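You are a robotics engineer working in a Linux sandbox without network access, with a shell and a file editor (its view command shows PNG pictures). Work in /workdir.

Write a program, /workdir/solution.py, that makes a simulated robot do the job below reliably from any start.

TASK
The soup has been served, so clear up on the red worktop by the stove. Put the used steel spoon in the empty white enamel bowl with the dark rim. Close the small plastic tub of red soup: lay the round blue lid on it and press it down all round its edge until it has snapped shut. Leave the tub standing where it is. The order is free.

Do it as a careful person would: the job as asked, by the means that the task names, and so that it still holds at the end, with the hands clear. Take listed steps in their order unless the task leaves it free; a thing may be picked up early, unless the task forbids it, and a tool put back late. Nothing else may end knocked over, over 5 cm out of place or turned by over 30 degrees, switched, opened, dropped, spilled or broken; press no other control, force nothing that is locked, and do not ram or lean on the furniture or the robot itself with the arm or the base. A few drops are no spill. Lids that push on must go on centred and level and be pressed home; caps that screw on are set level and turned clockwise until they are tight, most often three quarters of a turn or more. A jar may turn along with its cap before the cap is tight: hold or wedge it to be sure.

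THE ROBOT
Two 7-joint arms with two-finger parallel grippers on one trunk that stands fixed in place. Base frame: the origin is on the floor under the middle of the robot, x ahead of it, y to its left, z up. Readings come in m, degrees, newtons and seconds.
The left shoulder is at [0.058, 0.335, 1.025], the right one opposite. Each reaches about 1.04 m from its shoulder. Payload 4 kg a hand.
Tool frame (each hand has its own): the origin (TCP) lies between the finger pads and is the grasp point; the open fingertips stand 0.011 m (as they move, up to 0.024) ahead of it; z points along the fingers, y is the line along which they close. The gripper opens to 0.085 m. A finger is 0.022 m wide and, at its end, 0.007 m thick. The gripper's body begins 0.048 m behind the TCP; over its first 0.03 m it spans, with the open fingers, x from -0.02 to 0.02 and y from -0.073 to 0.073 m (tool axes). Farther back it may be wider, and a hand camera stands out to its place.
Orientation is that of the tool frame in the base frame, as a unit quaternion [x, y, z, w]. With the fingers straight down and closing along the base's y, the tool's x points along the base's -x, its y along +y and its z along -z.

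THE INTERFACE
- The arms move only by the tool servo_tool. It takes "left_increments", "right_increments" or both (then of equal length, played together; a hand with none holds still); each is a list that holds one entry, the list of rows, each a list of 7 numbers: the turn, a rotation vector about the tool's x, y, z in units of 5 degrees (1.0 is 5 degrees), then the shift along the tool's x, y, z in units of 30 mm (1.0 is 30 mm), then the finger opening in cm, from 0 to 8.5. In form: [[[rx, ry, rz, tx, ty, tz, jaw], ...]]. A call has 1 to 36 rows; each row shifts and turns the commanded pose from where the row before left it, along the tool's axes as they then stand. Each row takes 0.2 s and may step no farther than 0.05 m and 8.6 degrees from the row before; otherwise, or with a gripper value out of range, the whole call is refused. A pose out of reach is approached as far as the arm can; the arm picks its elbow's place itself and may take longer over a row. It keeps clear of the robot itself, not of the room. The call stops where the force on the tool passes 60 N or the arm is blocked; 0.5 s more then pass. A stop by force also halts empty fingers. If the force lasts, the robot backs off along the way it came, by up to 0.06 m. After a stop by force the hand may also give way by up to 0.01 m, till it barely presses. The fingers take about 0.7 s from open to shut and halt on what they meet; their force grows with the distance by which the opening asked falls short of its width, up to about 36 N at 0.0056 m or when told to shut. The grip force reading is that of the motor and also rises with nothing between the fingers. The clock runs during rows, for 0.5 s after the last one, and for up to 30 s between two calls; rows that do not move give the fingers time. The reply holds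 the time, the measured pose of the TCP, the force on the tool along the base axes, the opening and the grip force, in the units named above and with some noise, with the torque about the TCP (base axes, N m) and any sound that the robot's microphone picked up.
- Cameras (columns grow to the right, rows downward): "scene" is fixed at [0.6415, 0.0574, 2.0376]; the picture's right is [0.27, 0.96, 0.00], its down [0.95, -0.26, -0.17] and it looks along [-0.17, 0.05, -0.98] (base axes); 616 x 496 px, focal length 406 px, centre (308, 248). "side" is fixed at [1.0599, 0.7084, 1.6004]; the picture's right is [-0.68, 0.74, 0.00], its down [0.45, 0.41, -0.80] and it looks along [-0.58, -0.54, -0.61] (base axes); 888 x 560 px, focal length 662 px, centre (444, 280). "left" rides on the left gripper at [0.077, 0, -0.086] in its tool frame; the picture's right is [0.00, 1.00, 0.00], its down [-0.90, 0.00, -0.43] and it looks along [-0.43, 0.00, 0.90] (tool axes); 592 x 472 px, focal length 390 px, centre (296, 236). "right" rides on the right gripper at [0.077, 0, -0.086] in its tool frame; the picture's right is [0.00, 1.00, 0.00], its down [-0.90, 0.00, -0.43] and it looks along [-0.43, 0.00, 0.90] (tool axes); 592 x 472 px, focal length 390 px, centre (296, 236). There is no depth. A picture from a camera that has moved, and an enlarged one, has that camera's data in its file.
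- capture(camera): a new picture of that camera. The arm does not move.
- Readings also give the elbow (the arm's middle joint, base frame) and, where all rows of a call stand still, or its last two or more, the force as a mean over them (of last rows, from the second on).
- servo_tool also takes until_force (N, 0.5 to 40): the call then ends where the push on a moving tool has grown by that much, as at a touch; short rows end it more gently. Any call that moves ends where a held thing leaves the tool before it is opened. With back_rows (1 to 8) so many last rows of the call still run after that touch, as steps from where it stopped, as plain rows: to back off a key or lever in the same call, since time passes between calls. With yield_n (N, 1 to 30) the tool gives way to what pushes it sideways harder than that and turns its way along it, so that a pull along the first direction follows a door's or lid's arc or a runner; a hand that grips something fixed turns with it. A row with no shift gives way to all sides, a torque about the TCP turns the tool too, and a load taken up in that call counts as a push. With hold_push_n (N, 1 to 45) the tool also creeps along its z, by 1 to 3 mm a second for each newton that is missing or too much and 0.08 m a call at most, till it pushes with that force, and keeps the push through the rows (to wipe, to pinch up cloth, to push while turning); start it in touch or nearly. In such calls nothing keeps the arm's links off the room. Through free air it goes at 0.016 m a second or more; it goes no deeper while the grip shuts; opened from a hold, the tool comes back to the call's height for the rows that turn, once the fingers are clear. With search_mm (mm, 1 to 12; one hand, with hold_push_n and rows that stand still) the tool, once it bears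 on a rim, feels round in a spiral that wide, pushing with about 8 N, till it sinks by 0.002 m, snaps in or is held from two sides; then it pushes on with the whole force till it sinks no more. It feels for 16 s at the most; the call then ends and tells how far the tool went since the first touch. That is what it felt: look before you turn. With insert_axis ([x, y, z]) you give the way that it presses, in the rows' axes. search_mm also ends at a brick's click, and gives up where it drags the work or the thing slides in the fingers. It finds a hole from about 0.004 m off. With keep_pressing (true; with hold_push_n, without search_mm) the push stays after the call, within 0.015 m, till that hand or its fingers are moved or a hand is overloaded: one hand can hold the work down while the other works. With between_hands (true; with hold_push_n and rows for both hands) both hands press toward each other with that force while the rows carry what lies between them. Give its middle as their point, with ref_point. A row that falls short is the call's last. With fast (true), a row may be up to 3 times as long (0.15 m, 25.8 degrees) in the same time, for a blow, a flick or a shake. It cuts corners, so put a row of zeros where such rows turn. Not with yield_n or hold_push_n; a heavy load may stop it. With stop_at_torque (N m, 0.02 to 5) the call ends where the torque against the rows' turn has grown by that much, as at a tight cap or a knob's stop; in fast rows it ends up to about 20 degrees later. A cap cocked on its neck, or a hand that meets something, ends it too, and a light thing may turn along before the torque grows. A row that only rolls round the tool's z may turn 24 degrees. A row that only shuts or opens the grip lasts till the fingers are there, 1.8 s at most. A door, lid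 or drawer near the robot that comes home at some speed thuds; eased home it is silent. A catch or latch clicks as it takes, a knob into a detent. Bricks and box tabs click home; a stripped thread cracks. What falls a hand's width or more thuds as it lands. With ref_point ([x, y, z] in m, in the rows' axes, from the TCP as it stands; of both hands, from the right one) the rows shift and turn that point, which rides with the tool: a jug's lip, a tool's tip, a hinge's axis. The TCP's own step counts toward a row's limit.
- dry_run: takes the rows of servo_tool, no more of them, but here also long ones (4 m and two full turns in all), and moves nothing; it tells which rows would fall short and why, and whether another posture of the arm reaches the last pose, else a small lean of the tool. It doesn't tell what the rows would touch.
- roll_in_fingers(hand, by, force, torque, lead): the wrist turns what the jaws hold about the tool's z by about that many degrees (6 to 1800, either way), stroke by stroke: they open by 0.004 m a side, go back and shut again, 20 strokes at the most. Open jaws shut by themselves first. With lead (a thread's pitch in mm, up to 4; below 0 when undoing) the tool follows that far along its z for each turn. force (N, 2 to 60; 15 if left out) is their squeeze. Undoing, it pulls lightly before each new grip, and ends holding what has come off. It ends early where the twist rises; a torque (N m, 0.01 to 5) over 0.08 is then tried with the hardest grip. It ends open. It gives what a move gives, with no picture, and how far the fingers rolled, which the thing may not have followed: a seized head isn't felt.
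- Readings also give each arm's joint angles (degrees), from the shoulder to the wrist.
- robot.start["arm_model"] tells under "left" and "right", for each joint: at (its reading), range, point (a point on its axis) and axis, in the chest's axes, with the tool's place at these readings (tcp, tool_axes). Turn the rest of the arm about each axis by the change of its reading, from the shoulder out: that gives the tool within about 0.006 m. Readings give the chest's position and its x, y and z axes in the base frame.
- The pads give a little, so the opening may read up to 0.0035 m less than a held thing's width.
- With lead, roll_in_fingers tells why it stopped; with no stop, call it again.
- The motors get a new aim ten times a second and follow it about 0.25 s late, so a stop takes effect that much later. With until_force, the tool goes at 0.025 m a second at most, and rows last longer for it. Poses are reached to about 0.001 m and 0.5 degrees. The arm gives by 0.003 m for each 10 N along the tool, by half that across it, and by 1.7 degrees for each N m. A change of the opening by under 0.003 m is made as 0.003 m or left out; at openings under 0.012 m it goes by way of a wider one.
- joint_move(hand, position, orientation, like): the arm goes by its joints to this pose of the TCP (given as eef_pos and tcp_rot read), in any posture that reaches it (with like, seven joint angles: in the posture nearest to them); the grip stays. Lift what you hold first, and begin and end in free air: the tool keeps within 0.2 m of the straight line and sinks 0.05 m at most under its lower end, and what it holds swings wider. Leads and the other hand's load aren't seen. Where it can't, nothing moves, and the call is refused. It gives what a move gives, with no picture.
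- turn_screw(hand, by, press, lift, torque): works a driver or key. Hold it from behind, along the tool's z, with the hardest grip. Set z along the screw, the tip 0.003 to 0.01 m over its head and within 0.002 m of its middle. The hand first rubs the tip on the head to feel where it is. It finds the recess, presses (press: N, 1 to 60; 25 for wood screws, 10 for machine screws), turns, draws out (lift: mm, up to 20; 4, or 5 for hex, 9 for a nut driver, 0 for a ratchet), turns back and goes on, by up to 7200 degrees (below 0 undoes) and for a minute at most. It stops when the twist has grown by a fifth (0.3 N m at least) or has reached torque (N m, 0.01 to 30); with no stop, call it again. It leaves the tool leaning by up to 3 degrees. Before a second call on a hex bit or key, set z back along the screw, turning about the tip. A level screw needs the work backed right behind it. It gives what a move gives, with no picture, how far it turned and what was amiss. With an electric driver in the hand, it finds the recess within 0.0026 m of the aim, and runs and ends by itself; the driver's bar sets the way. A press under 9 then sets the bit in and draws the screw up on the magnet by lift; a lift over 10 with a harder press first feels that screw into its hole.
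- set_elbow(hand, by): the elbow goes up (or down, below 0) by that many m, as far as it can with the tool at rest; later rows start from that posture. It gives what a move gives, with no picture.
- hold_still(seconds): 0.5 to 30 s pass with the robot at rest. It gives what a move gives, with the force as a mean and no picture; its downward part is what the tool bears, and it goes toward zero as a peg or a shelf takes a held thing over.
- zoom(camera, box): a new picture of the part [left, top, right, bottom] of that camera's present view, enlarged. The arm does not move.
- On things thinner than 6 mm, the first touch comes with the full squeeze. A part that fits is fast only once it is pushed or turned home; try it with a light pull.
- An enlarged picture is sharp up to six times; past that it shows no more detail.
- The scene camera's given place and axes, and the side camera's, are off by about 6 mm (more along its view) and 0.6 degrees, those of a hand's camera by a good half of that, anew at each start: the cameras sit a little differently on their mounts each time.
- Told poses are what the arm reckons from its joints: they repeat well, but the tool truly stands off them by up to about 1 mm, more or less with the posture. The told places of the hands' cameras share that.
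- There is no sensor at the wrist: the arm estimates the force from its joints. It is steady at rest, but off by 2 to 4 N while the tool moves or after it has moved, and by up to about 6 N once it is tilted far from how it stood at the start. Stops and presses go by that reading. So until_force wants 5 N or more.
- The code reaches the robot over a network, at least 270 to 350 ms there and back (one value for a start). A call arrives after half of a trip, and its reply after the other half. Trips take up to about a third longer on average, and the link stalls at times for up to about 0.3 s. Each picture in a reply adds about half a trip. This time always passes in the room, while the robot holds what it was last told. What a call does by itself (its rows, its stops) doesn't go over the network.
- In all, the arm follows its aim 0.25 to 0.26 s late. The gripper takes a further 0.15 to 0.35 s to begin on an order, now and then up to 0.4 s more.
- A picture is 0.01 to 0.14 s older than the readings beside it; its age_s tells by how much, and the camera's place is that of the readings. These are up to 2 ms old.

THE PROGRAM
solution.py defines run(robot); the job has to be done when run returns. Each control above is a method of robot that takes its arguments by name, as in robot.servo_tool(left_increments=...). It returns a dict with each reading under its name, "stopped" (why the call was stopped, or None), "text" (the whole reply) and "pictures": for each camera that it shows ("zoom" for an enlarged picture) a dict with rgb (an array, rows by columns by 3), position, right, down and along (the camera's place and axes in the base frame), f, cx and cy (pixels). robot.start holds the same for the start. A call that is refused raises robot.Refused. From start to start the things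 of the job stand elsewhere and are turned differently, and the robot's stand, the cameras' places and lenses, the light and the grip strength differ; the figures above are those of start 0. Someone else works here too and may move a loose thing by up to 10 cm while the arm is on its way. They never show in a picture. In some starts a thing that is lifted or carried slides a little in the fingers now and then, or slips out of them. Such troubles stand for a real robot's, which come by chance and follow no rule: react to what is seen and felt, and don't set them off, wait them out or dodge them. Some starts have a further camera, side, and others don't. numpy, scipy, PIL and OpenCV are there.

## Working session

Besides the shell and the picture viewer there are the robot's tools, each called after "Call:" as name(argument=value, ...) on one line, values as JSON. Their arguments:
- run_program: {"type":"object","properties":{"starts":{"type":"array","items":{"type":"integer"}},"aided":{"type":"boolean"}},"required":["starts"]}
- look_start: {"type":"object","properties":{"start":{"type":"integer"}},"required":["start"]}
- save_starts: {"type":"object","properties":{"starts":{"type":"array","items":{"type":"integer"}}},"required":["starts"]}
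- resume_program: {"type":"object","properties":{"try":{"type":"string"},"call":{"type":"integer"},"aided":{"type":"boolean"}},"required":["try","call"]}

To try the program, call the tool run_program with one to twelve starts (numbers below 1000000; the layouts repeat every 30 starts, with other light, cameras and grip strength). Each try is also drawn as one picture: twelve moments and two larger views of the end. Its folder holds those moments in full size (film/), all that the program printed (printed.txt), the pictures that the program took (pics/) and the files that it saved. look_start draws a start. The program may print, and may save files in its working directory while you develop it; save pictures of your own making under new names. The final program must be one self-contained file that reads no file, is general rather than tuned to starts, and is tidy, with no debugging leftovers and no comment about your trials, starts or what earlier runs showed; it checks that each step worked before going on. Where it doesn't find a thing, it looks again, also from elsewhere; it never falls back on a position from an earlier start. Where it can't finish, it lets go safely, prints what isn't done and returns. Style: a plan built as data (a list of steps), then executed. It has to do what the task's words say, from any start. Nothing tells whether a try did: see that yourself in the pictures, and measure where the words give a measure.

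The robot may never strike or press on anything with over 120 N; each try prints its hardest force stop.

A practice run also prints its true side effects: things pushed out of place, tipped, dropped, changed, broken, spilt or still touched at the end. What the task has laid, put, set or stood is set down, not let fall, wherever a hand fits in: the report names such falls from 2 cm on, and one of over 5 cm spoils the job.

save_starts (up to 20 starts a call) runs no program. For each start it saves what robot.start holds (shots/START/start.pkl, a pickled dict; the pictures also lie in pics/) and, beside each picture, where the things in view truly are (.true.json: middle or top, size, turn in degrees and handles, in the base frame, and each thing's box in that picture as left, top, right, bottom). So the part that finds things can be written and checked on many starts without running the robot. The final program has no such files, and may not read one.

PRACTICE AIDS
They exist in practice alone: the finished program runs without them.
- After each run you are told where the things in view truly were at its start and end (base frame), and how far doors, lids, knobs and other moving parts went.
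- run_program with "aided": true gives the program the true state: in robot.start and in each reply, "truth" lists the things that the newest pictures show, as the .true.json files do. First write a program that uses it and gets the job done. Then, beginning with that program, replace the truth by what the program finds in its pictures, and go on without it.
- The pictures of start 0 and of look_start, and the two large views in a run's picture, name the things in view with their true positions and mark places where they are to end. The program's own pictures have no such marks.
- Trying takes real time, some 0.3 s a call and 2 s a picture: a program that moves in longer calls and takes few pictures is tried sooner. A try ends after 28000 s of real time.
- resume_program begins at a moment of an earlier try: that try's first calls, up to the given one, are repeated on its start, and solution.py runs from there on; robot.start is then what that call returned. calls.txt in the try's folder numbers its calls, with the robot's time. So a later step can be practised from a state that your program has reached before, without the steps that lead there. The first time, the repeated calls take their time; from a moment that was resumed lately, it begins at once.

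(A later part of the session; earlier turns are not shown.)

```bash
cd /workdir && awk '/Now: put/{f=1} /Now: lay/{exit} f' runs/061_start193/log.txt | grep "#\|bowl\|fit_spoon" | cut -c1-220; ls runs/061_start193/pics | grep png | head -14 | tr '\n' ' '
```

```text
Now: put the spoon in the bowl.
  #5 servo_tool l t=21 [0.5826, 0.1026, 1.2946] F [-1.1, -0.4, -1.3] gap 0.0405 G 0.1 [  1  11 -14  65 -21  67  33]
  #6 joint_move l t=28 [0.6145, 0.158, 1.1607] F [1.3, 2.0, -1.6] gap 0.0405 G 0.0 [ 30  31  -7  53  37  91 -80]
  #7 servo_tool l t=30 [0.7198, 0.0853, 1.0347] F [2.3, 0.9, -1.2] gap 0.0405 G 0.1 [ 33  55  -5  31  36  89 -80]
  #8 capture left 
    fit_spoon -> (Spoon(centre=array([0.7572, 0.1137, 0.91  ]), azimuth=np.float64(46.71834700833355)), 0.893)
  #9 servo_tool l t=32 [0.7261, 0.0807, 0.9607] F [2.1, 0.4, -1.4] gap 0.0405 G 0.1 [ 33  57  -4  40  36  80 -87]
  #10 servo_tool l t=34 [0.7259, 0.0807, 0.9469] F [1.3, 1.0, -1.1] gap 0.0405 G 0.1 [ 33  57  -4  42  36  78 -88]
  #11 servo_tool l t=35 [0.7268, 0.0816, 0.9473] F [0.9, 1.3, -1.7] gap 0.0405 G 0.0 [ 33  57  -4  42  36  78 -88]
  #12 capture left 
    fit_spoon -> (Spoon(centre=array([0.7572, 0.1138, 0.91  ]), azimuth=np.float64(46.72616802866916)), 0.900)
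  #13 servo_tool l t=38 [0.727, 0.0809, 0.9348] F [1.6, 2.4, 0.3] gap 0.0405 G 0.1 [ 32  58  -5  43  38  77 -89] stopped in row 9 (left hand): the force on the tool changed by as much as was asked; the c
  #14 servo_tool l t=39 [0.727, 0.0809, 0.9348] F [1.5, 2.6, 2.7] gap 0.0405 G 0.2 [ 32  58  -5  43  38  77 -89]
  #15 servo_tool l t=41 [0.7268, 0.0811, 0.9363] F [1.6, 1.8, 3.8] gap 0.0145 G 23.2 [ 32  58  -5  43  38  77 -90]
  #16 servo_tool l t=48 [0.6198, 0.1055, 0.9363] F [-2.3, 0.6, -0.3] gap 0.0145 G 22.9 [-26  50 -66  92  40  38  14]
  #17 servo_tool l t=49 [0.6189, 0.1054, 0.9362] F [-2.1, 0.2, -0.5] gap 0.0405 G 0.0 [-26  51 -67  92  42  38  12]
  #18 servo_tool l t=51 [0.6196, 0.1053, 0.9607] F [-1.1, 0.8, -2.3] gap 0.0405 G 0.0 [-27  49 -69  90  40  42  14]
  #19 servo_tool l t=53 [0.6108, 0.1191, 0.9858] F [-1.5, 0.3, 0.0] gap 0.0405 G 0.1 [-30  47 -72  90  37  44  15]
  #20 servo_tool l t=55 [0.6109, 0.119, 1.1598] F [-1.4, -0.1, 0.2] gap 0.0405 G 0.1 [-28  40 -80  66  29  71  20]
  #21 joint_move l t=59 [0.7364, 0.0585, 1.1858] F [-1.7, -0.9, 0.8] gap 0.0405 G 0.1 [ -1  31 -24  62 -15  46  37]
  #22 servo_tool l t=61 [0.7363, 0.0587, 1.1859] F [-1.7, -0.8, 0.7] gap 0.0851 G 0.0 [ -1  31 -24  62 -15  46  37]
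  #23 capture left 
    find_bowl -> [ 0.8776 -0.0201  0.994 ]
    fit_spoon -> (Spoon(centre=array([ 0.7193, -0.1607,  0.91  ]), azimuth=np.float64(216.07256491039865)), 0.089)
  #24 joint_move l t=65 [0.5341, 0.1625, 1.1844] F [0.1, 0.3, -0.1] gap 0.0851 G 0.0 [-17   3 -21  93 -32  54  53]
  #25 capture left 
    fit_spoon -> (Spoon(centre=array([0.6413, 0.0682, 0.91  ]), azimuth=np.float64(302.3745124768741)), 0.964)
  #26 joint_move l t=71 [0.7138, 0.3819, 1.1728] F [0.5, 0.7, -0.8] gap 0.0851 G 0.0 [-27  14 -22 106  25  -9  54]
  #27 joint_move l t=75 [0.5653, 0.1884, 1.1603] F [-0.5, 1.2, 1.5] gap 0.0851 G 0.0 [-38  26 -24 118  83 -72  55]
  #28 servo_tool l t=77 [0.5655, 0.188, 1.1601] F [-1.2, 0.5, 1.6] gap 0.0248 G 0.0 [-37  26 -24 118  83 -72  55]
  #29 servo_tool l t=79 [0.5652, 0.1883, 0.996] F [-1.0, 0.4, 0.4] gap 0.0248 G 0.1 [-34  51 -20 123  81 -74  84]
  #30 capture left 
    fit_spoon -> (Spoon(centre=array([0.6431, 0.0681, 0.91  ]), azimuth=np.float64(302.5311974071742)), 0.786)
  #31 servo_tool l t=82 [0.5748, 0.1748, 0.9104] F [-0.5, 1.2, 1.3] gap 0.0248 G 0.2 [-30  64 -18 119  79 -75  95]
  #32 servo_tool l t=83 [0.5746, 0.1753, 0.9119] F [-1.1, 1.7, 2.1] gap 0.0248 G 0.1 [-30  64 -18 119  79 -75  95]
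  #33 servo_tool l t=85 [0.5933, 0.1455, 0.9118] F [-1.7, 1.3, 0.4] gap 0.0248 G 0.1 [-27  64 -20 117  74 -73  95]
  #34 servo_tool l t=87 [0.5932, 0.1459, 0.9116] F [-1.7, 1.2, 0.4] gap 0.0028 G 18.1 [-27  64 -20 117  74 -73  95]
  #35 servo_tool l t=88 [0.5933, 0.1458, 0.9308] F [-0.6, 0.4, -0.4] gap 0.0028 G 17.5 [-27  62 -21 118  74 -72  93]
  #36 servo_tool l t=91 [0.5938, 0.146, 1.0463] F [-0.4, 0.1, -0.2] gap 0.0028 G 18.3 [-30  44 -25 120  74 -68  78]
  #37 servo_tool l t=95 [0.7728, -0.0196, 1.1346] F [1.8, 0.0, -0.7] gap 0.0032 G 18.3 [56 44 47 55 -8 43 61]
  #38 capture left 
  #39 servo_tool l t=100 [0.7726, -0.0187, 1.0449] F [1.1, -1.0, -0.5] gap 0.0032 G 18.2 [58 48 46 66 -8 30 58]
  #40 servo_tool l t=103 [0.7731, -0.0181, 1.0265] F [0.7, 0.1, 1.5] gap 0.0032 G 18.3 [58 49 46 69 -8 27 58]
  #41 servo_tool l t=104 [0.7729, -0.0183, 1.0251] F [1.4, -0.2, 0.2] gap 0.02 G 0.0 [58 49 46 69 -8 26 58]
  #42 servo_tool l t=106 [0.7576, -0.0183, 1.0387] F [0.5, -0.1, -0.6] gap 0.02 G 0.1 [60 47 47 71 -7 27 57]
  #43 servo_tool l t=108 [0.7335, -0.0178, 1.0563] F [1.1, 0.3, -1.3] gap 0.02 G 0.0 [64 44 49 74 -5 28 56]
  #44 servo_tool l t=110 [0.6854, 0.0294, 1.1603] F [1.5, 0.8, -1.7] gap 0.02 G 0.1 [69 31 54 77 -1 36 60]
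  #45 joint_move l t=113 [0.7371, 0.059, 1.1861] F [-0.4, -0.9, 0.1] gap 0.02 G 0.1 [ 20  29  17  63 -45  53  52]
  #46 servo_tool l t=115 [0.7371, 0.059, 1.1856] F [-0.3, -1.0, 0.2] gap 0.0851 G 0.0 [ 20  29  17  63 -45  53  52]
  #47 capture left 
    find_bowl -> [ 0.8882 -0.0181  0.994 ]
    fit_spoon -> (Spoon(centre=array([ 0.6354, -0.2275,  0.91  ]), azimuth=np.float64(46.86789541261725)), 0.306)
  #48 joint_move l t=119 [0.5338, 0.1617, 1.1846] F [-1.1, -0.4, -1.8] gap 0.0851 G 0.0 [ 20   2  17  94 -34  55  54]
  #49 capture left 
000_left.png 000_right.png 000_scene.png 000_side.png 001_scene.png 006_left.png 012_left.png 017_left.png 032_left.png 035_left.png 042_left.png 053_left.png 065_left.png 068_left.png 
```

```bash
cd /workdir; ls; cat build.sh; wc -l parts/*.py; ls runs | tail -15
```

```text
__pycache__
build.sh
dev.py
ex.py
kin.py
lib0.py
log.txt
mont.py
par.sh
parts
parts_v1
parts_v2
parts_v3
parts_v4
pics
runs
shots
show.sh
solution.py
start0
t_b.py
t_cal.py
t_cal2.py
t_centre.py
t_col.py
t_cov.py
t_drag.py
t_face.py
t_find.py
t_grasps.py
t_hand.py
t_hand2.py
t_hand3.py
t_hand4.py
t_inhand.py
t_pics.py
t_plan.py
t_plan2.py
t_press.py
t_scores.py
t_sim.py
t_sim_hooks.py
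t_sp.py
t_sp2.py
t_sw.py
t_tangent.py
t_tight.py
t_u.py
t_why.py
t_why2.py
tab.py
tmp
x1.py
x10.py
x11.py
x12.py
x2.py
x3.py
x4.py
x5.py
x6.py
x7.py
x8.py
x9.py
xdev.py
xres.py
xspoon.py
#!/bin/bash
# build.sh extra.py ... : concatenates the parts and the extras
cd /workdir; cat parts/*.py "$@" > solution.py; python3 -m py_compile solution.py
   91 parts/a_base.py
  119 parts/b_view.py
  239 parts/c_find.py
  150 parts/d_arm.py
   44 parts/e_spoonplan.py
  169 parts/f_motion.py
  129 parts/g_job.py
  214 parts/h_spoon.py
  245 parts/i_lid.py
   76 parts/j_plan.py
 1476 total
060_start209
060_start210
060_start212
060_start215
060_start216
061_start192
061_start193
061_start195
061_start196
061_start197
061_start199
061_start201
061_start202
061_start212
061_start216
```

```bash
cd /workdir; ls runs/061* | head -50; ls runs/061_start193/pics | tail -60
```

```text
runs/061_start192:
calls.txt
film
film.png
log.txt
pics
printed.txt
solution.py

runs/061_start193:
calls.txt
film
film.png
log.txt
pics
printed.txt
solution.py

runs/061_start195:
calls.txt
film
film.png
log.txt
pics
printed.txt
solution.py

runs/061_start196:
calls.txt
film
film.png
log.txt
pics
printed.txt
solution.py

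runs/061_start197:
calls.txt
film
film.png
log.txt
pics
printed.txt
solution.py

runs/061_start199:
calls.txt
film
film.png
log.txt
000_right.json
000_right.png
000_scene.json
000_scene.png
000_side.json
000_side.png
001_scene.json
001_scene.png
006_left.json
006_left.png
012_left.json
012_left.png
017_left.json
017_left.png
032_left.json
032_left.png
035_left.json
035_left.png
042_left.json
042_left.png
053_left.json
053_left.png
065_left.json
065_left.png
068_left.json
068_left.png
075_right.json
075_right.png
077_right.json
077_right.png
083_right.json
083_right.png
092_right.json
092_right.png
102_right.json
102_right.png
112_left.json
112_left.png
114_left.json
114_left.png
121_right.json
121_right.png
123_right.json
123_right.png
128_right.json
128_right.png
136_right.json
136_right.png
146_right.json
146_right.png
149_right.json
149_right.png
151_right.json
151_right.png
167_left.json
167_left.png
173_right.json
173_right.png
209_left.json
209_left.png
```

```bash
cd /workdir; cat parts/a_base.py parts/b_view.py parts/c_find.py
```

```text
"""Clear up after the soup: put the spoon in the enamel bowl and snap the lid onto the tub.

The fixed camera gives a first idea of where things are, and the hand cameras, calibrated on their own finger
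pads, give the exact places. Moves are first simulated with a model of the arm and the furniture. The spoon is
thin and the lid is wider than the jaws, so each is slid part way over an edge of the worktop and taken by its
faces. After each goal of PLAN the robot looks at the whole worktop again to see what is left to do.
"""
import contextlib
import copy
from dataclasses import dataclass

import cv2
import numpy as np
from scipy.spatial.transform import Rotation

UP = np.array([0.0, 0.0, 1.0])

# Sizes (m). A round thing's shape is its radius at the top, its radius at the foot and its height.
TOP_Z, TOP_THICK, TOP_WIDTH, TOP_DEPTH = 0.91, 0.04, 0.41, 0.66
LID_R, LID_H = 0.058, 0.010
TUB_R, TUB_Z = 0.055, TOP_Z + 0.070
BOWL_R, BOWL_FOOT_R, BOWL_Z = 0.076, 0.062, TOP_Z + 0.084
LID, TUB, BOWL = (LID_R, LID_R, LID_H), (TUB_R, 0.046, TUB_Z - TOP_Z), (BOWL_R, BOWL_R, 0.0)
OPEN = 0.085


class Trouble(Exception):
    """A step did not work; the executor decides whether to try again."""


# ---------------------------------------------------------------- geometry

def unit(v):
    v = np.asarray(v, float)
    return v / (np.linalg.norm(v, axis=-1, keepdims=True) + 1e-15)


def heading(degrees):
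    a = np.radians(degrees)
    return np.stack([np.cos(a), np.sin(a), np.zeros_like(a)], -1)


def bearing(v):
    return np.degrees(np.arctan2(v[..., 1], v[..., 0]))


def wrap(degrees):
    return (degrees + 180) % 360 - 180


def at_height(points, z):
    return np.asarray(points, float)[..., :2] @ np.eye(2, 3) + np.asarray(z)[..., None] * UP


def apart(a, b):
    """Distance as seen from above."""
    return np.linalg.norm(a[..., :2] - b[..., :2], axis=-1)


def grid(*values):
    """All combinations of the values, one to a row."""
    return np.stack(np.meshgrid(*values, indexing='ij'), -1).reshape(-1, len(values))


def turn(axis, degrees):
    return Rotation.from_rotvec(np.radians(degrees)[..., None] * np.eye(3)['xyz'.index(axis)]).as_matrix()


def turned(axes, v):
    return (axes @ np.asarray(v, float)[..., None])[..., 0]


def tool_axes(azimuth, tilt, roll):
    """Fingers `tilt` degrees from straight down, toward `azimuth`. Roll 180 has the camera on top, 90 on the left."""
    return turn('z', azimuth) @ turn('y', 180 - tilt) @ turn('z', roll)


def between(a, b, pace, swing):
    """Evenly spaced poses after pose a up to pose b. A pose is a position and axes, or arrays of them."""
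    rotation = Rotation.from_matrix(np.swapaxes(a[1], -1, -2) @ b[1]).as_rotvec()
    distance, angle = (np.linalg.norm(change, axis=-1).max() for change in (b[0] - a[0], np.degrees(rotation)))
    shares = np.linspace(0, 1, int(max(distance / pace, angle / swing) - 1e-6) + 2)[1:]
    return [(a[0] + t * (b[0] - a[0]), a[1] @ Rotation.from_rotvec(t * rotation).as_matrix()) for t in shares]


def shifted(pose, by):
    return pose[0] + by, pose[1]


def pick(poses, which):
    return [(position[which], axes[which]) for position, axes in poses]


# ---------------------------------------------------------------- pictures

class View:
    """A picture with its camera, and the colour measures that tell the things apart."""

    def __init__(self, picture):
        red, green, blue = cv2.split(np.asarray(picture['rgb'], np.float32))
        total = red + green + blue + 20
        self.pale = np.minimum(np.minimum(red, green), blue)
        self.blue = blue - red
        self.warm = (red - green) / total
        self.crimson = (red - 2 * green + blue - 2 * np.abs(green - blue)) / total
        self.clear = np.pad(np.ones(np.subtract(red.shape, 4), np.uint8), 2)
        self.place = np.array(picture['position'], float)
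        self.axes = Rotation.from_matrix(np.array([picture[k] for k in ('right', 'down', 'along')]).T).as_matrix()
        self.f = picture['f']
        self.centre = np.array([picture['cx'], picture['cy']], float)

    def remounted(self, mount):
        """The same picture with the camera shifted (m) and turned (rad) in its own axes."""
        other = copy.copy(self)
        other.place = self.place + self.axes @ mount[:3]
        other.axes = self.axes @ Rotation.from_rotvec(mount[3:]).as_matrix()
        return other

    def pixels(self, points):
        local = (points - self.place) @ self.axes
        return self.centre + self.f * local[..., :2] / np.maximum(local[..., 2:], 1e-3)

    def hide(self, corners):
        """Leave out of account what lies behind the convex body with these corners."""
        cv2.fillConvexPoly(self.clear, cv2.convexHull(self.pixels(corners).round().astype(np.int32)), 0)

    def hide_round(self, centre, radius, foot_radius, height):
        ring = heading(np.arange(0, 360, 15))
        self.hide(centre + np.r_[radius * ring, foot_radius * ring - height * UP])

    def shows(self, pixels):
        return sample(self.clear, pixels) > 0

    def scale(self, point):
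        """Pixels to the metre at this point."""
        return self.f / max((point - self.place) @ self.axes[:, 2], 0.02)


def sample(image, pixels):
    """The image at these pixels (rows by columns by 2); zero outside."""
    where = np.clip(pixels - 0.5, -9, 9999).astype(np.float32)
    return cv2.remap(image, where[..., 0], where[..., 1], cv2.INTER_LINEAR)


def contrast(view, image, points, outward, most):
    """For each row of edge points, how much higher `image` is just inside than just outside (at most 1)."""
    scores = []
    for rows in np.array_split(points, len(points) // 2000 + 1):
        inside, outside = view.pixels(rows - outward), view.pixels(rows + outward)
        step = np.clip((sample(image, inside) - sample(image, outside)) / most, -0.5, 1)
        scores.append((step * view.shows(inside) * view.shows(outside)).mean(1))
    return np.concatenate(scores)


def in_picture(view, points, along, outward):
    """Edge points with the edge's direction and a direction off the thing, as pixels and normals to the edge."""
    pixels = view.pixels(points)
    along, outward = (view.pixels(points + 1e-4 * way) - pixels for way in (along, outward))
    across = unit(along[:, ::-1] * [1, -1])
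    return pixels, across * np.sign((across * outward).sum(1, keepdims=True))


def fit_edges(view, image, outline, guess, spread, reaches, least_step):
    """Fit a shape to the edges at which `image` falls from inside to outside.

    outline(values) gives the shape's edge in the picture, and `spread` how far each value may be off the
    guess. Returns the values and the share of the edge in view that the picture bears out.
    """
    guess, spread = np.asarray(guess, float), np.asarray(spread, float)
    values = guess
    for reach in reaches:
        points, outward = outline(values)
        pace = max(0.5, reach / 16)
        offsets = np.arange(-reach - 2 * pace, reach + 2.5 * pace, pace)
        rays = points[:, None] + offsets[:, None] * outward[:, None]
        profile = sample(cv2.GaussianBlur(image, (0, 0), max(0.6, pace)), rays)
        fall = profile[:, :-4] - profile[:, 4:]
        peak = np.clip((fall * (1 - 0.5 * (offsets[2:-2] / reach) ** 2)).argmax(1), 1, fall.shape[1] - 2)
        before, top, after = (fall[np.arange(len(fall)), peak + k] for k in (-1, 0, 1))
        vertex = np.clip(0.5 * (before - after) / np.minimum(before - 2 * top + after, -1e-9), -1, 1)
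        exists = outward.any(1)
        in_view = exists & view.shows(rays).all(1)
        good = in_view & (top > least_step)
        if good.sum() < 8:
            return values, 0.0
        miss = (offsets[peak + 2] + vertex * pace)[good]
        slope = np.stack([((outline(values + 1e-4 * step)[0] - points) * outward).sum(1)[good] * 1e4
                          for step in np.diag(spread)], 1)
        change = np.zeros(len(values))
        for width in np.geomspace(reach, max(0.4, reach / 5), 10):
            weighted = slope.T / (width ** 2 + (miss - slope @ change) ** 2)
            change = np.linalg.solve(weighted @ slope + np.eye(len(values)), weighted @ miss - (values - guess) / spread)
        values = values + change * spread
    return values, (np.abs(miss - slope @ change) < 0.4 * reach).sum() / max(in_view.sum(), 0.7 * exists.sum())


def calibrate(view, pose, gap):
    """The mounting error of a hand camera, from the light strips on the sides of its open finger pads."""
    x, inner, outer, near, far = 0.011, gap / 2 + 0.0015, gap / 2 + 0.0067, -0.0265, 0.0078
    long, short = np.linspace(near + 0.002, far - 0.002, 12), np.linspace(inner + 0.001, outer - 0.001, 6)
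    edges = [([x, side * y, z], [0, side * out, 0]) for side in (-1, 1)
             for y, out in ((inner, -1), (outer, 1)) for z in long]
    edges += [([x, side * y, z], [0, 0, out]) for side in (-1, 1) for z, out in ((near, -1), (far, 1)) for y in short]
    points, outward = (turned(pose[1], part) for part in zip(*edges))
    points, along = points + pose[0], np.cross(pose[1][:, 0], outward)
    shifts = grid(*[np.linspace(-0.009, 0.009, 19)] * 2, np.linspace(-0.014, 0.014, 15))
    scores = contrast(view, np.log(view.pale + 20), points - turned(view.axes, shifts)[:, None], 0.0012 * outward, 0.6)
    mount, support = fit_edges(view, view.pale, lambda m: in_picture(view.remounted(m), points, along, outward),
                               [*shifts[scores.argmax()], 0, 0, 0], [0.01] * 3 + [0.003] * 3, (6, 3, 2.5), 10)
    return mount if support > 0.8 else None


# ---------------------------------------------------------------- finding things

@dataclass
class Worktop:
    """Its front corner on the free side; `u` runs from there to the wall and `v` to the stove."""
    corner: np.ndarray
    azimuth: float

    @property
    def u(self):
        return heading(self.azimuth)

    @property
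    def v(self):
        return heading(self.azimuth + 90)

    def local(self, points):
        return (points - at_height(self.corner, 0)) @ turn('z', self.azimuth)

    def point(self, u, v, z):
        return at_height(self.corner + np.multiply.outer(u, self.u) + np.multiply.outer(v, self.v), z)

    def places(self, z, pace):
        return self.point(*grid(np.arange(-0.02, TOP_DEPTH - 0.1, pace), np.arange(-0.02, TOP_WIDTH + 0.03, pace)).T, z)


@dataclass
class Spoon:
    centre: np.ndarray
    azimuth: float  # toward its head

    def point(self, along):
        return self.centre + np.asarray(along)[..., None] * heading(self.azimuth)


def worktop_edges(view, corner, azimuth, count):
    """The front and free edges as the camera sees them: the slab's lower edge where its side shows."""
    u, v = heading(azimuth), heading(azimuth + 90)
    along, outward = np.repeat([v, u], count, 0), np.repeat([-u, -v], count, 0)
    points = corner[..., None, :] + np.tile(np.linspace(0.01, 0.39, count), 2)[:, None] * along
    return points - TOP_THICK * UP * (((view.place - points) * outward).sum(-1, keepdims=True) > 0), along, outward


def fit_worktop(view, near, reach):
    reaches = np.maximum(4, np.array([reach, reach / 2, 0.003]) * view.scale(near.point(0.1, 0.1, TOP_Z)))
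    values, support = fit_edges(
        view, view.crimson, lambda w: in_picture(view, *worktop_edges(view, at_height(w, TOP_Z), w[2], 60)),
        [*near.corner[:2], near.azimuth], [reach, reach, 50 * reach], reaches, 0.05)
    return Worktop(at_height(values, TOP_Z), values[2]), support


def find_worktop(view):
    corners = grid(np.arange(0.2, 0.8, 0.01), np.arange(-0.35, 0.3, 0.01), [TOP_Z])
    smooth, found = cv2.GaussianBlur(view.crimson, (0, 0), 1.5), []
    for azimuth in range(-70, -19, 5):
        points, _, outward = worktop_edges(view, corners, azimuth, 16)
        scores = contrast(view, smooth, points, 0.012 * outward, 0.2)
        found.append((scores.max(), scores.argmax(), azimuth))
    _, best, azimuth = max(found)
    top, support = fit_worktop(view, Worktop(corners[best], azimuth), 0.025)
    return top if support > 0.5 else None


def round_outline(view, shape, centre, normal=UP):
    """The outline, from any side, of a round thing with the middle of its top at `centre`."""
    radius, foot_radius, height = shape
    first = unit(np.cross([0, 1, 0], normal))
    plane = np.array([first, np.cross(normal, first)])
    eye = view.place - centre
    over, flare = eye @ normal, (radius - foot_radius) / max(height, 1e-6)
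    grazing = np.degrees(np.arccos(np.clip((radius + flare * over) / np.linalg.norm(plane @ eye), -1, 1)))
    angles = np.arange(0, 360, 4.0)
    ring = heading(angles + bearing(plane @ eye))[:, :2] @ plane
    facing = np.abs(wrap(angles)) < grazing
    flanks = np.repeat(heading(bearing(plane @ eye) + np.array([-grazing, grazing]))[:, :2] @ plane, 12, 0)
    down = (foot_radius - radius) * flanks - height * normal
    points = np.r_[radius * ring, foot_radius * ring - height * normal,
                   radius * flanks + np.tile(np.linspace(0.2, 0.8, 12), 2)[:, None] * down]
    along = np.r_[np.tile(np.cross(normal, ring), (2, 1)), unit(down)]
    long_flanks = height * np.linalg.norm(plane @ unit(eye)) * view.scale(centre) > 12 and 0 < grazing
    exists = np.r_[facing != (over > 0), facing != (over < -height), [long_flanks] * 24]
    return in_picture(view, centre + points, along, (points + height / 2 * normal) * exists[:, None])


def fit_round(view, image, shape, guess, step, reach=0.006):
    """Where an upright round thing near `guess` is, from the edges at which `image` falls outward."""
    values, support = fit_edges(
        view, image, lambda v: round_outline(view, np.add(shape, [v[3], v[3], 0]), v[:3]), [*guess, 0],
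        [0.01, 0.01, 0.0005, 0.0005], np.maximum(3, np.array([reach, 0.003, 0.002]) * view.scale(guess)), step / 3)
    return at_height(values, guess[2]), support


def round_scores(view, image, shape, places, step):
    """How well the picture shows the outline of an upright round thing at each of these places."""
    radius, foot_radius, height = shape
    ring = heading(np.arange(32) * 360 / 32)
    points = places[:, None] + radius * ring
    facing = ((view.place - points) * (height * ring - (radius - foot_radius) * UP)).sum(-1, keepdims=True) > 0
    points = points + facing * ((foot_radius - radius) * ring - height * UP)
    return contrast(view, cv2.GaussianBlur(image, (0, 0), 0.7), points, 0.003 * ring, step)


def find_round(view, image, shape, places, step, accept):
    """The middle of the top of the round thing with this shape whose inside passes `accept`, seen from above."""
    scores = round_scores(view, image, shape, places, step)
    disc = np.linspace(0.15, 0.85, 8)[:, None, None] * shape[0] * heading(np.arange(0, 360, 12))
    for _ in range(4):
        guess = places[scores.argmax()]
        centre, support = fit_round(view, image, shape, guess, step)
        inside = view.pixels(centre + disc)
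        seen = view.shows(inside)
        if support > 0.55 and seen.any() and accept(lambda measure: sample(measure, inside)[seen]):
            return centre
        scores[apart(places, guess) < 0.03] = -1
    return None


def find_tub(view, top):
    return find_round(view, view.pale, TUB, top.places(TUB_Z, 0.004), 50,
                      lambda inside: (inside(view.warm) > 0.2).mean() > 0.12)


def find_tub_under(view, lid):
    """The tub from its foot and flanks, for a lid that lies on it."""
    rest = copy.copy(view)
    rest.clear = view.clear.copy()
    rest.hide_round(lid + 0.003 * UP, 1.02 * LID_R, 1.02 * LID_R, LID_H + 0.003)
    places = at_height(lid, TUB_Z) + grid(*[np.arange(-TUB_R, TUB_R, 0.002)] * 2, [0])
    guess = places[round_scores(rest, view.pale, TUB, places, 50).argmax()]
    tub, support = fit_round(rest, view.pale, TUB, guess, 50, 0.004)
    return tub if support > 0.25 else None


def find_bowl(view, top):
    return find_round(view, np.log(view.pale + 15), BOWL, top.places(BOWL_Z, 0.003), 0.7,
                      lambda inside: ((np.abs(inside(view.warm)) < 0.1) & (inside(view.pale) > 25)).mean() > 0.6)


def fit_tilted_lid(view, guess, normal=UP, reach=0.012):
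    """The middle of the lid's top and its upward direction, for a lid that need not lie level."""
    values, support = fit_edges(
        view, view.blue, lambda v: round_outline(view, LID, v[:3], unit([v[3], v[4], 1])), [*guess, *normal[:2]],
        [0.01, 0.01, 0.005, 0.1, 0.1], np.maximum(3, np.array([reach, reach / 2, 0.003, 0.0015]) * view.scale(guess)), 8)
    return values[:3], unit([values[3], values[4], 1]), support


def find_lid(view, top):
    """The lid and its upward direction, lying level on the worktop or else at any height and tilt."""
    lid = find_round(view, view.blue, LID, top.places(TOP_Z + LID_H, 0.004), 60,
                     lambda inside: (inside(view.blue) > 15).mean() > 0.5)
    guesses = [] if lid is None else [lid]
    places = top.places(TUB_Z + LID_H / 2, 0.004)
    disc = places[:, None] + np.concatenate([r * LID_R * heading(np.arange(0, 360, 30)) for r in (0.4, 0.9)])
    blueness = np.clip(sample(view.blue, view.pixels(disc)), 0, 30).mean(1)
    if blueness.max() > 15:
        guesses.append(places[blueness > 0.95 * blueness.max()].mean(0))
    fits = [fit_tilted_lid(view, guess) for guess in guesses]
    centre, normal, support = max(fits, key=lambda fit: fit[2], default=(None, None, 0))
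    if support < 0.6:
        return None, None
    return (lid, UP) if lid is not None and centre[2] < lid[2] + 0.015 else (centre, normal)


def shows_lid(view, lid):
    """Whether what the picture shows of this place is blue inside the lid's edge and not outside it."""
    rings = view.pixels(lid + np.multiply.outer((0.5, 0.85, 1.25), LID_R * heading(np.arange(0, 360, 5))))
    agrees = (sample(view.blue, rings) > 5) == np.array([[True], [True], [False]])
    return (view.shows(rings) & ~agrees).sum() <= 0.15 * view.shows(rings).sum()


def handle_width(along):
    return np.interp(along, (-0.078, 0.032), (0.018, 0.006))


# One side of the spoon: along it from its middle, out from its axis, and up from what it lies on.
SPOON_SIDE = np.array([(s, handle_width(s) / 2, 0.002) for s in np.linspace(-0.078, 0.028, 16)]
                      + [(0.061 - 0.0295 * np.cos(a), 0.019 * np.sin(a), 0.008) for a in np.radians(range(30, 170, 15))])


def spoon_outline(view, centre, azimuth, blur=0.0):
    side = np.r_[[(-0.09, 0.0035, 0.002), (-0.085, 0.007, 0.002)], SPOON_SIDE] + [0, blur, 0]
    edge = turned(turn('z', azimuth), np.r_[side, side[::-1] * [1, -1, 1]])
    along = unit(np.roll(edge, -1, 0) - np.roll(edge, 1, 0))
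    return in_picture(view, at_height(centre, TOP_Z) + edge, along, np.cross(UP, along))


def fit_spoon(view, near):
    """Blur is fitted too: else a tapering handle that looks a little thick would seem shifted along itself."""
    values, support = fit_edges(
        view, -view.warm, lambda s: spoon_outline(view, s[:2], *s[2:]), [*near.centre[:2], near.azimuth, 0],
        [0.005, 0.005, 4, 0.001], np.maximum(3, np.array([0.008, 0.004, 0.002]) * view.scale(near.centre)), 0.05)
    return Spoon(at_height(values, TOP_Z), values[2]), support


def find_spoon(view, top):
    """The spoon lying on the worktop: a grey shape with red on both sides all along."""
    pace, border = 0.0015, 0.13
    u, v = np.meshgrid(np.arange(-border, TOP_DEPTH, pace), np.arange(-border, TOP_WIDTH + border, pace))
    pixels = view.pixels(top.point(u, v, TOP_Z + 0.003))
    red = np.where(view.shows(pixels), sample(cv2.GaussianBlur(view.warm, (0, 0), 0.6), pixels), np.float32(0.1))
    surround = cv2.blur(red, (21, 21))
    trough = (red == cv2.erode(red, np.ones((1, 3), np.uint8))) | (red == cv2.erode(red, np.ones((3, 1), np.uint8)))
    on_top = (np.minimum(u, v) > -0.02) & (u < TOP_DEPTH - 0.11) & (v < TOP_WIDTH + 0.02)
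    rows, columns = np.nonzero(trough & on_top & (surround > 0.13) & (red < surround - 0.06))
    if not len(rows):
        return None

    def redness(azimuth, share, beyond):
        shape = turned(turn('z', azimuth), SPOON_SIDE * [1, share, 1] + [0, beyond, 0])
        steps = np.round(shape / pace).astype(int)
        return red[rows[:, None] + steps[:, 1], columns[:, None] + steps[:, 0]]

    found = []
    for azimuth in range(0, 360, 4):
        inside = sum(redness(azimuth, share, 0) for share in (-0.5, 0, 0.5)) / 3
        beside = np.minimum(redness(azimuth, 1, 0.006), redness(azimuth, -1, -0.006))
        scores = np.clip((beside - inside) / 0.2, -0.3, 1).mean(1)
        found.append((scores.max(), rows[scores.argmax()], columns[scores.argmax()], azimuth))
    score, row, column, azimuth = max(found)
    spoon, support = fit_spoon(view, Spoon(top.point(u[row, column], v[row, column], TOP_Z), azimuth + top.azimuth))
    return spoon if score > 0.6 and support > 0.25 else None


def find_handle(view, bowl):
    """The end of the handle of a spoon that leans in the bowl: a strip unlike both its sides, running out over the rim."""
    crossing, skew, slope = grid(np.arange(0, 360, 2), np.arange(-30, 31, 6), (35, 42)).T
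    beyond = np.linspace(-0.06, 0.036, 25)
    way = turned(turn('z', crossing + skew) @ turn('y', -slope), [1, 0, 0])
    middle = (bowl + 0.002 * UP + BOWL_R * heading(crossing))[:, None] + beyond[:, None] * way[:, None]
    aside = (handle_width(-0.047 - beyond) / 2 + 0.003)[:, None] * heading(crossing + skew + 90)[:, None]
    image = cv2.GaussianBlur(np.log(view.pale + 15), (0, 0), 0.6)
    pixels = [view.pixels(middle + side * aside) for side in (-1, 0, 1)]
    left, strip, right = (sample(image, p) for p in pixels)
    unlike = np.maximum(strip - np.maximum(left, right), np.minimum(left, right) - strip)
    unlike = np.clip(unlike / 0.2, -0.5, 1) * view.shows(pixels[0]) * view.shows(pixels[2])
    scores = unlike.mean(1)
    return middle[scores.argmax(), -1] if scores.max() > 0.55 else None
```

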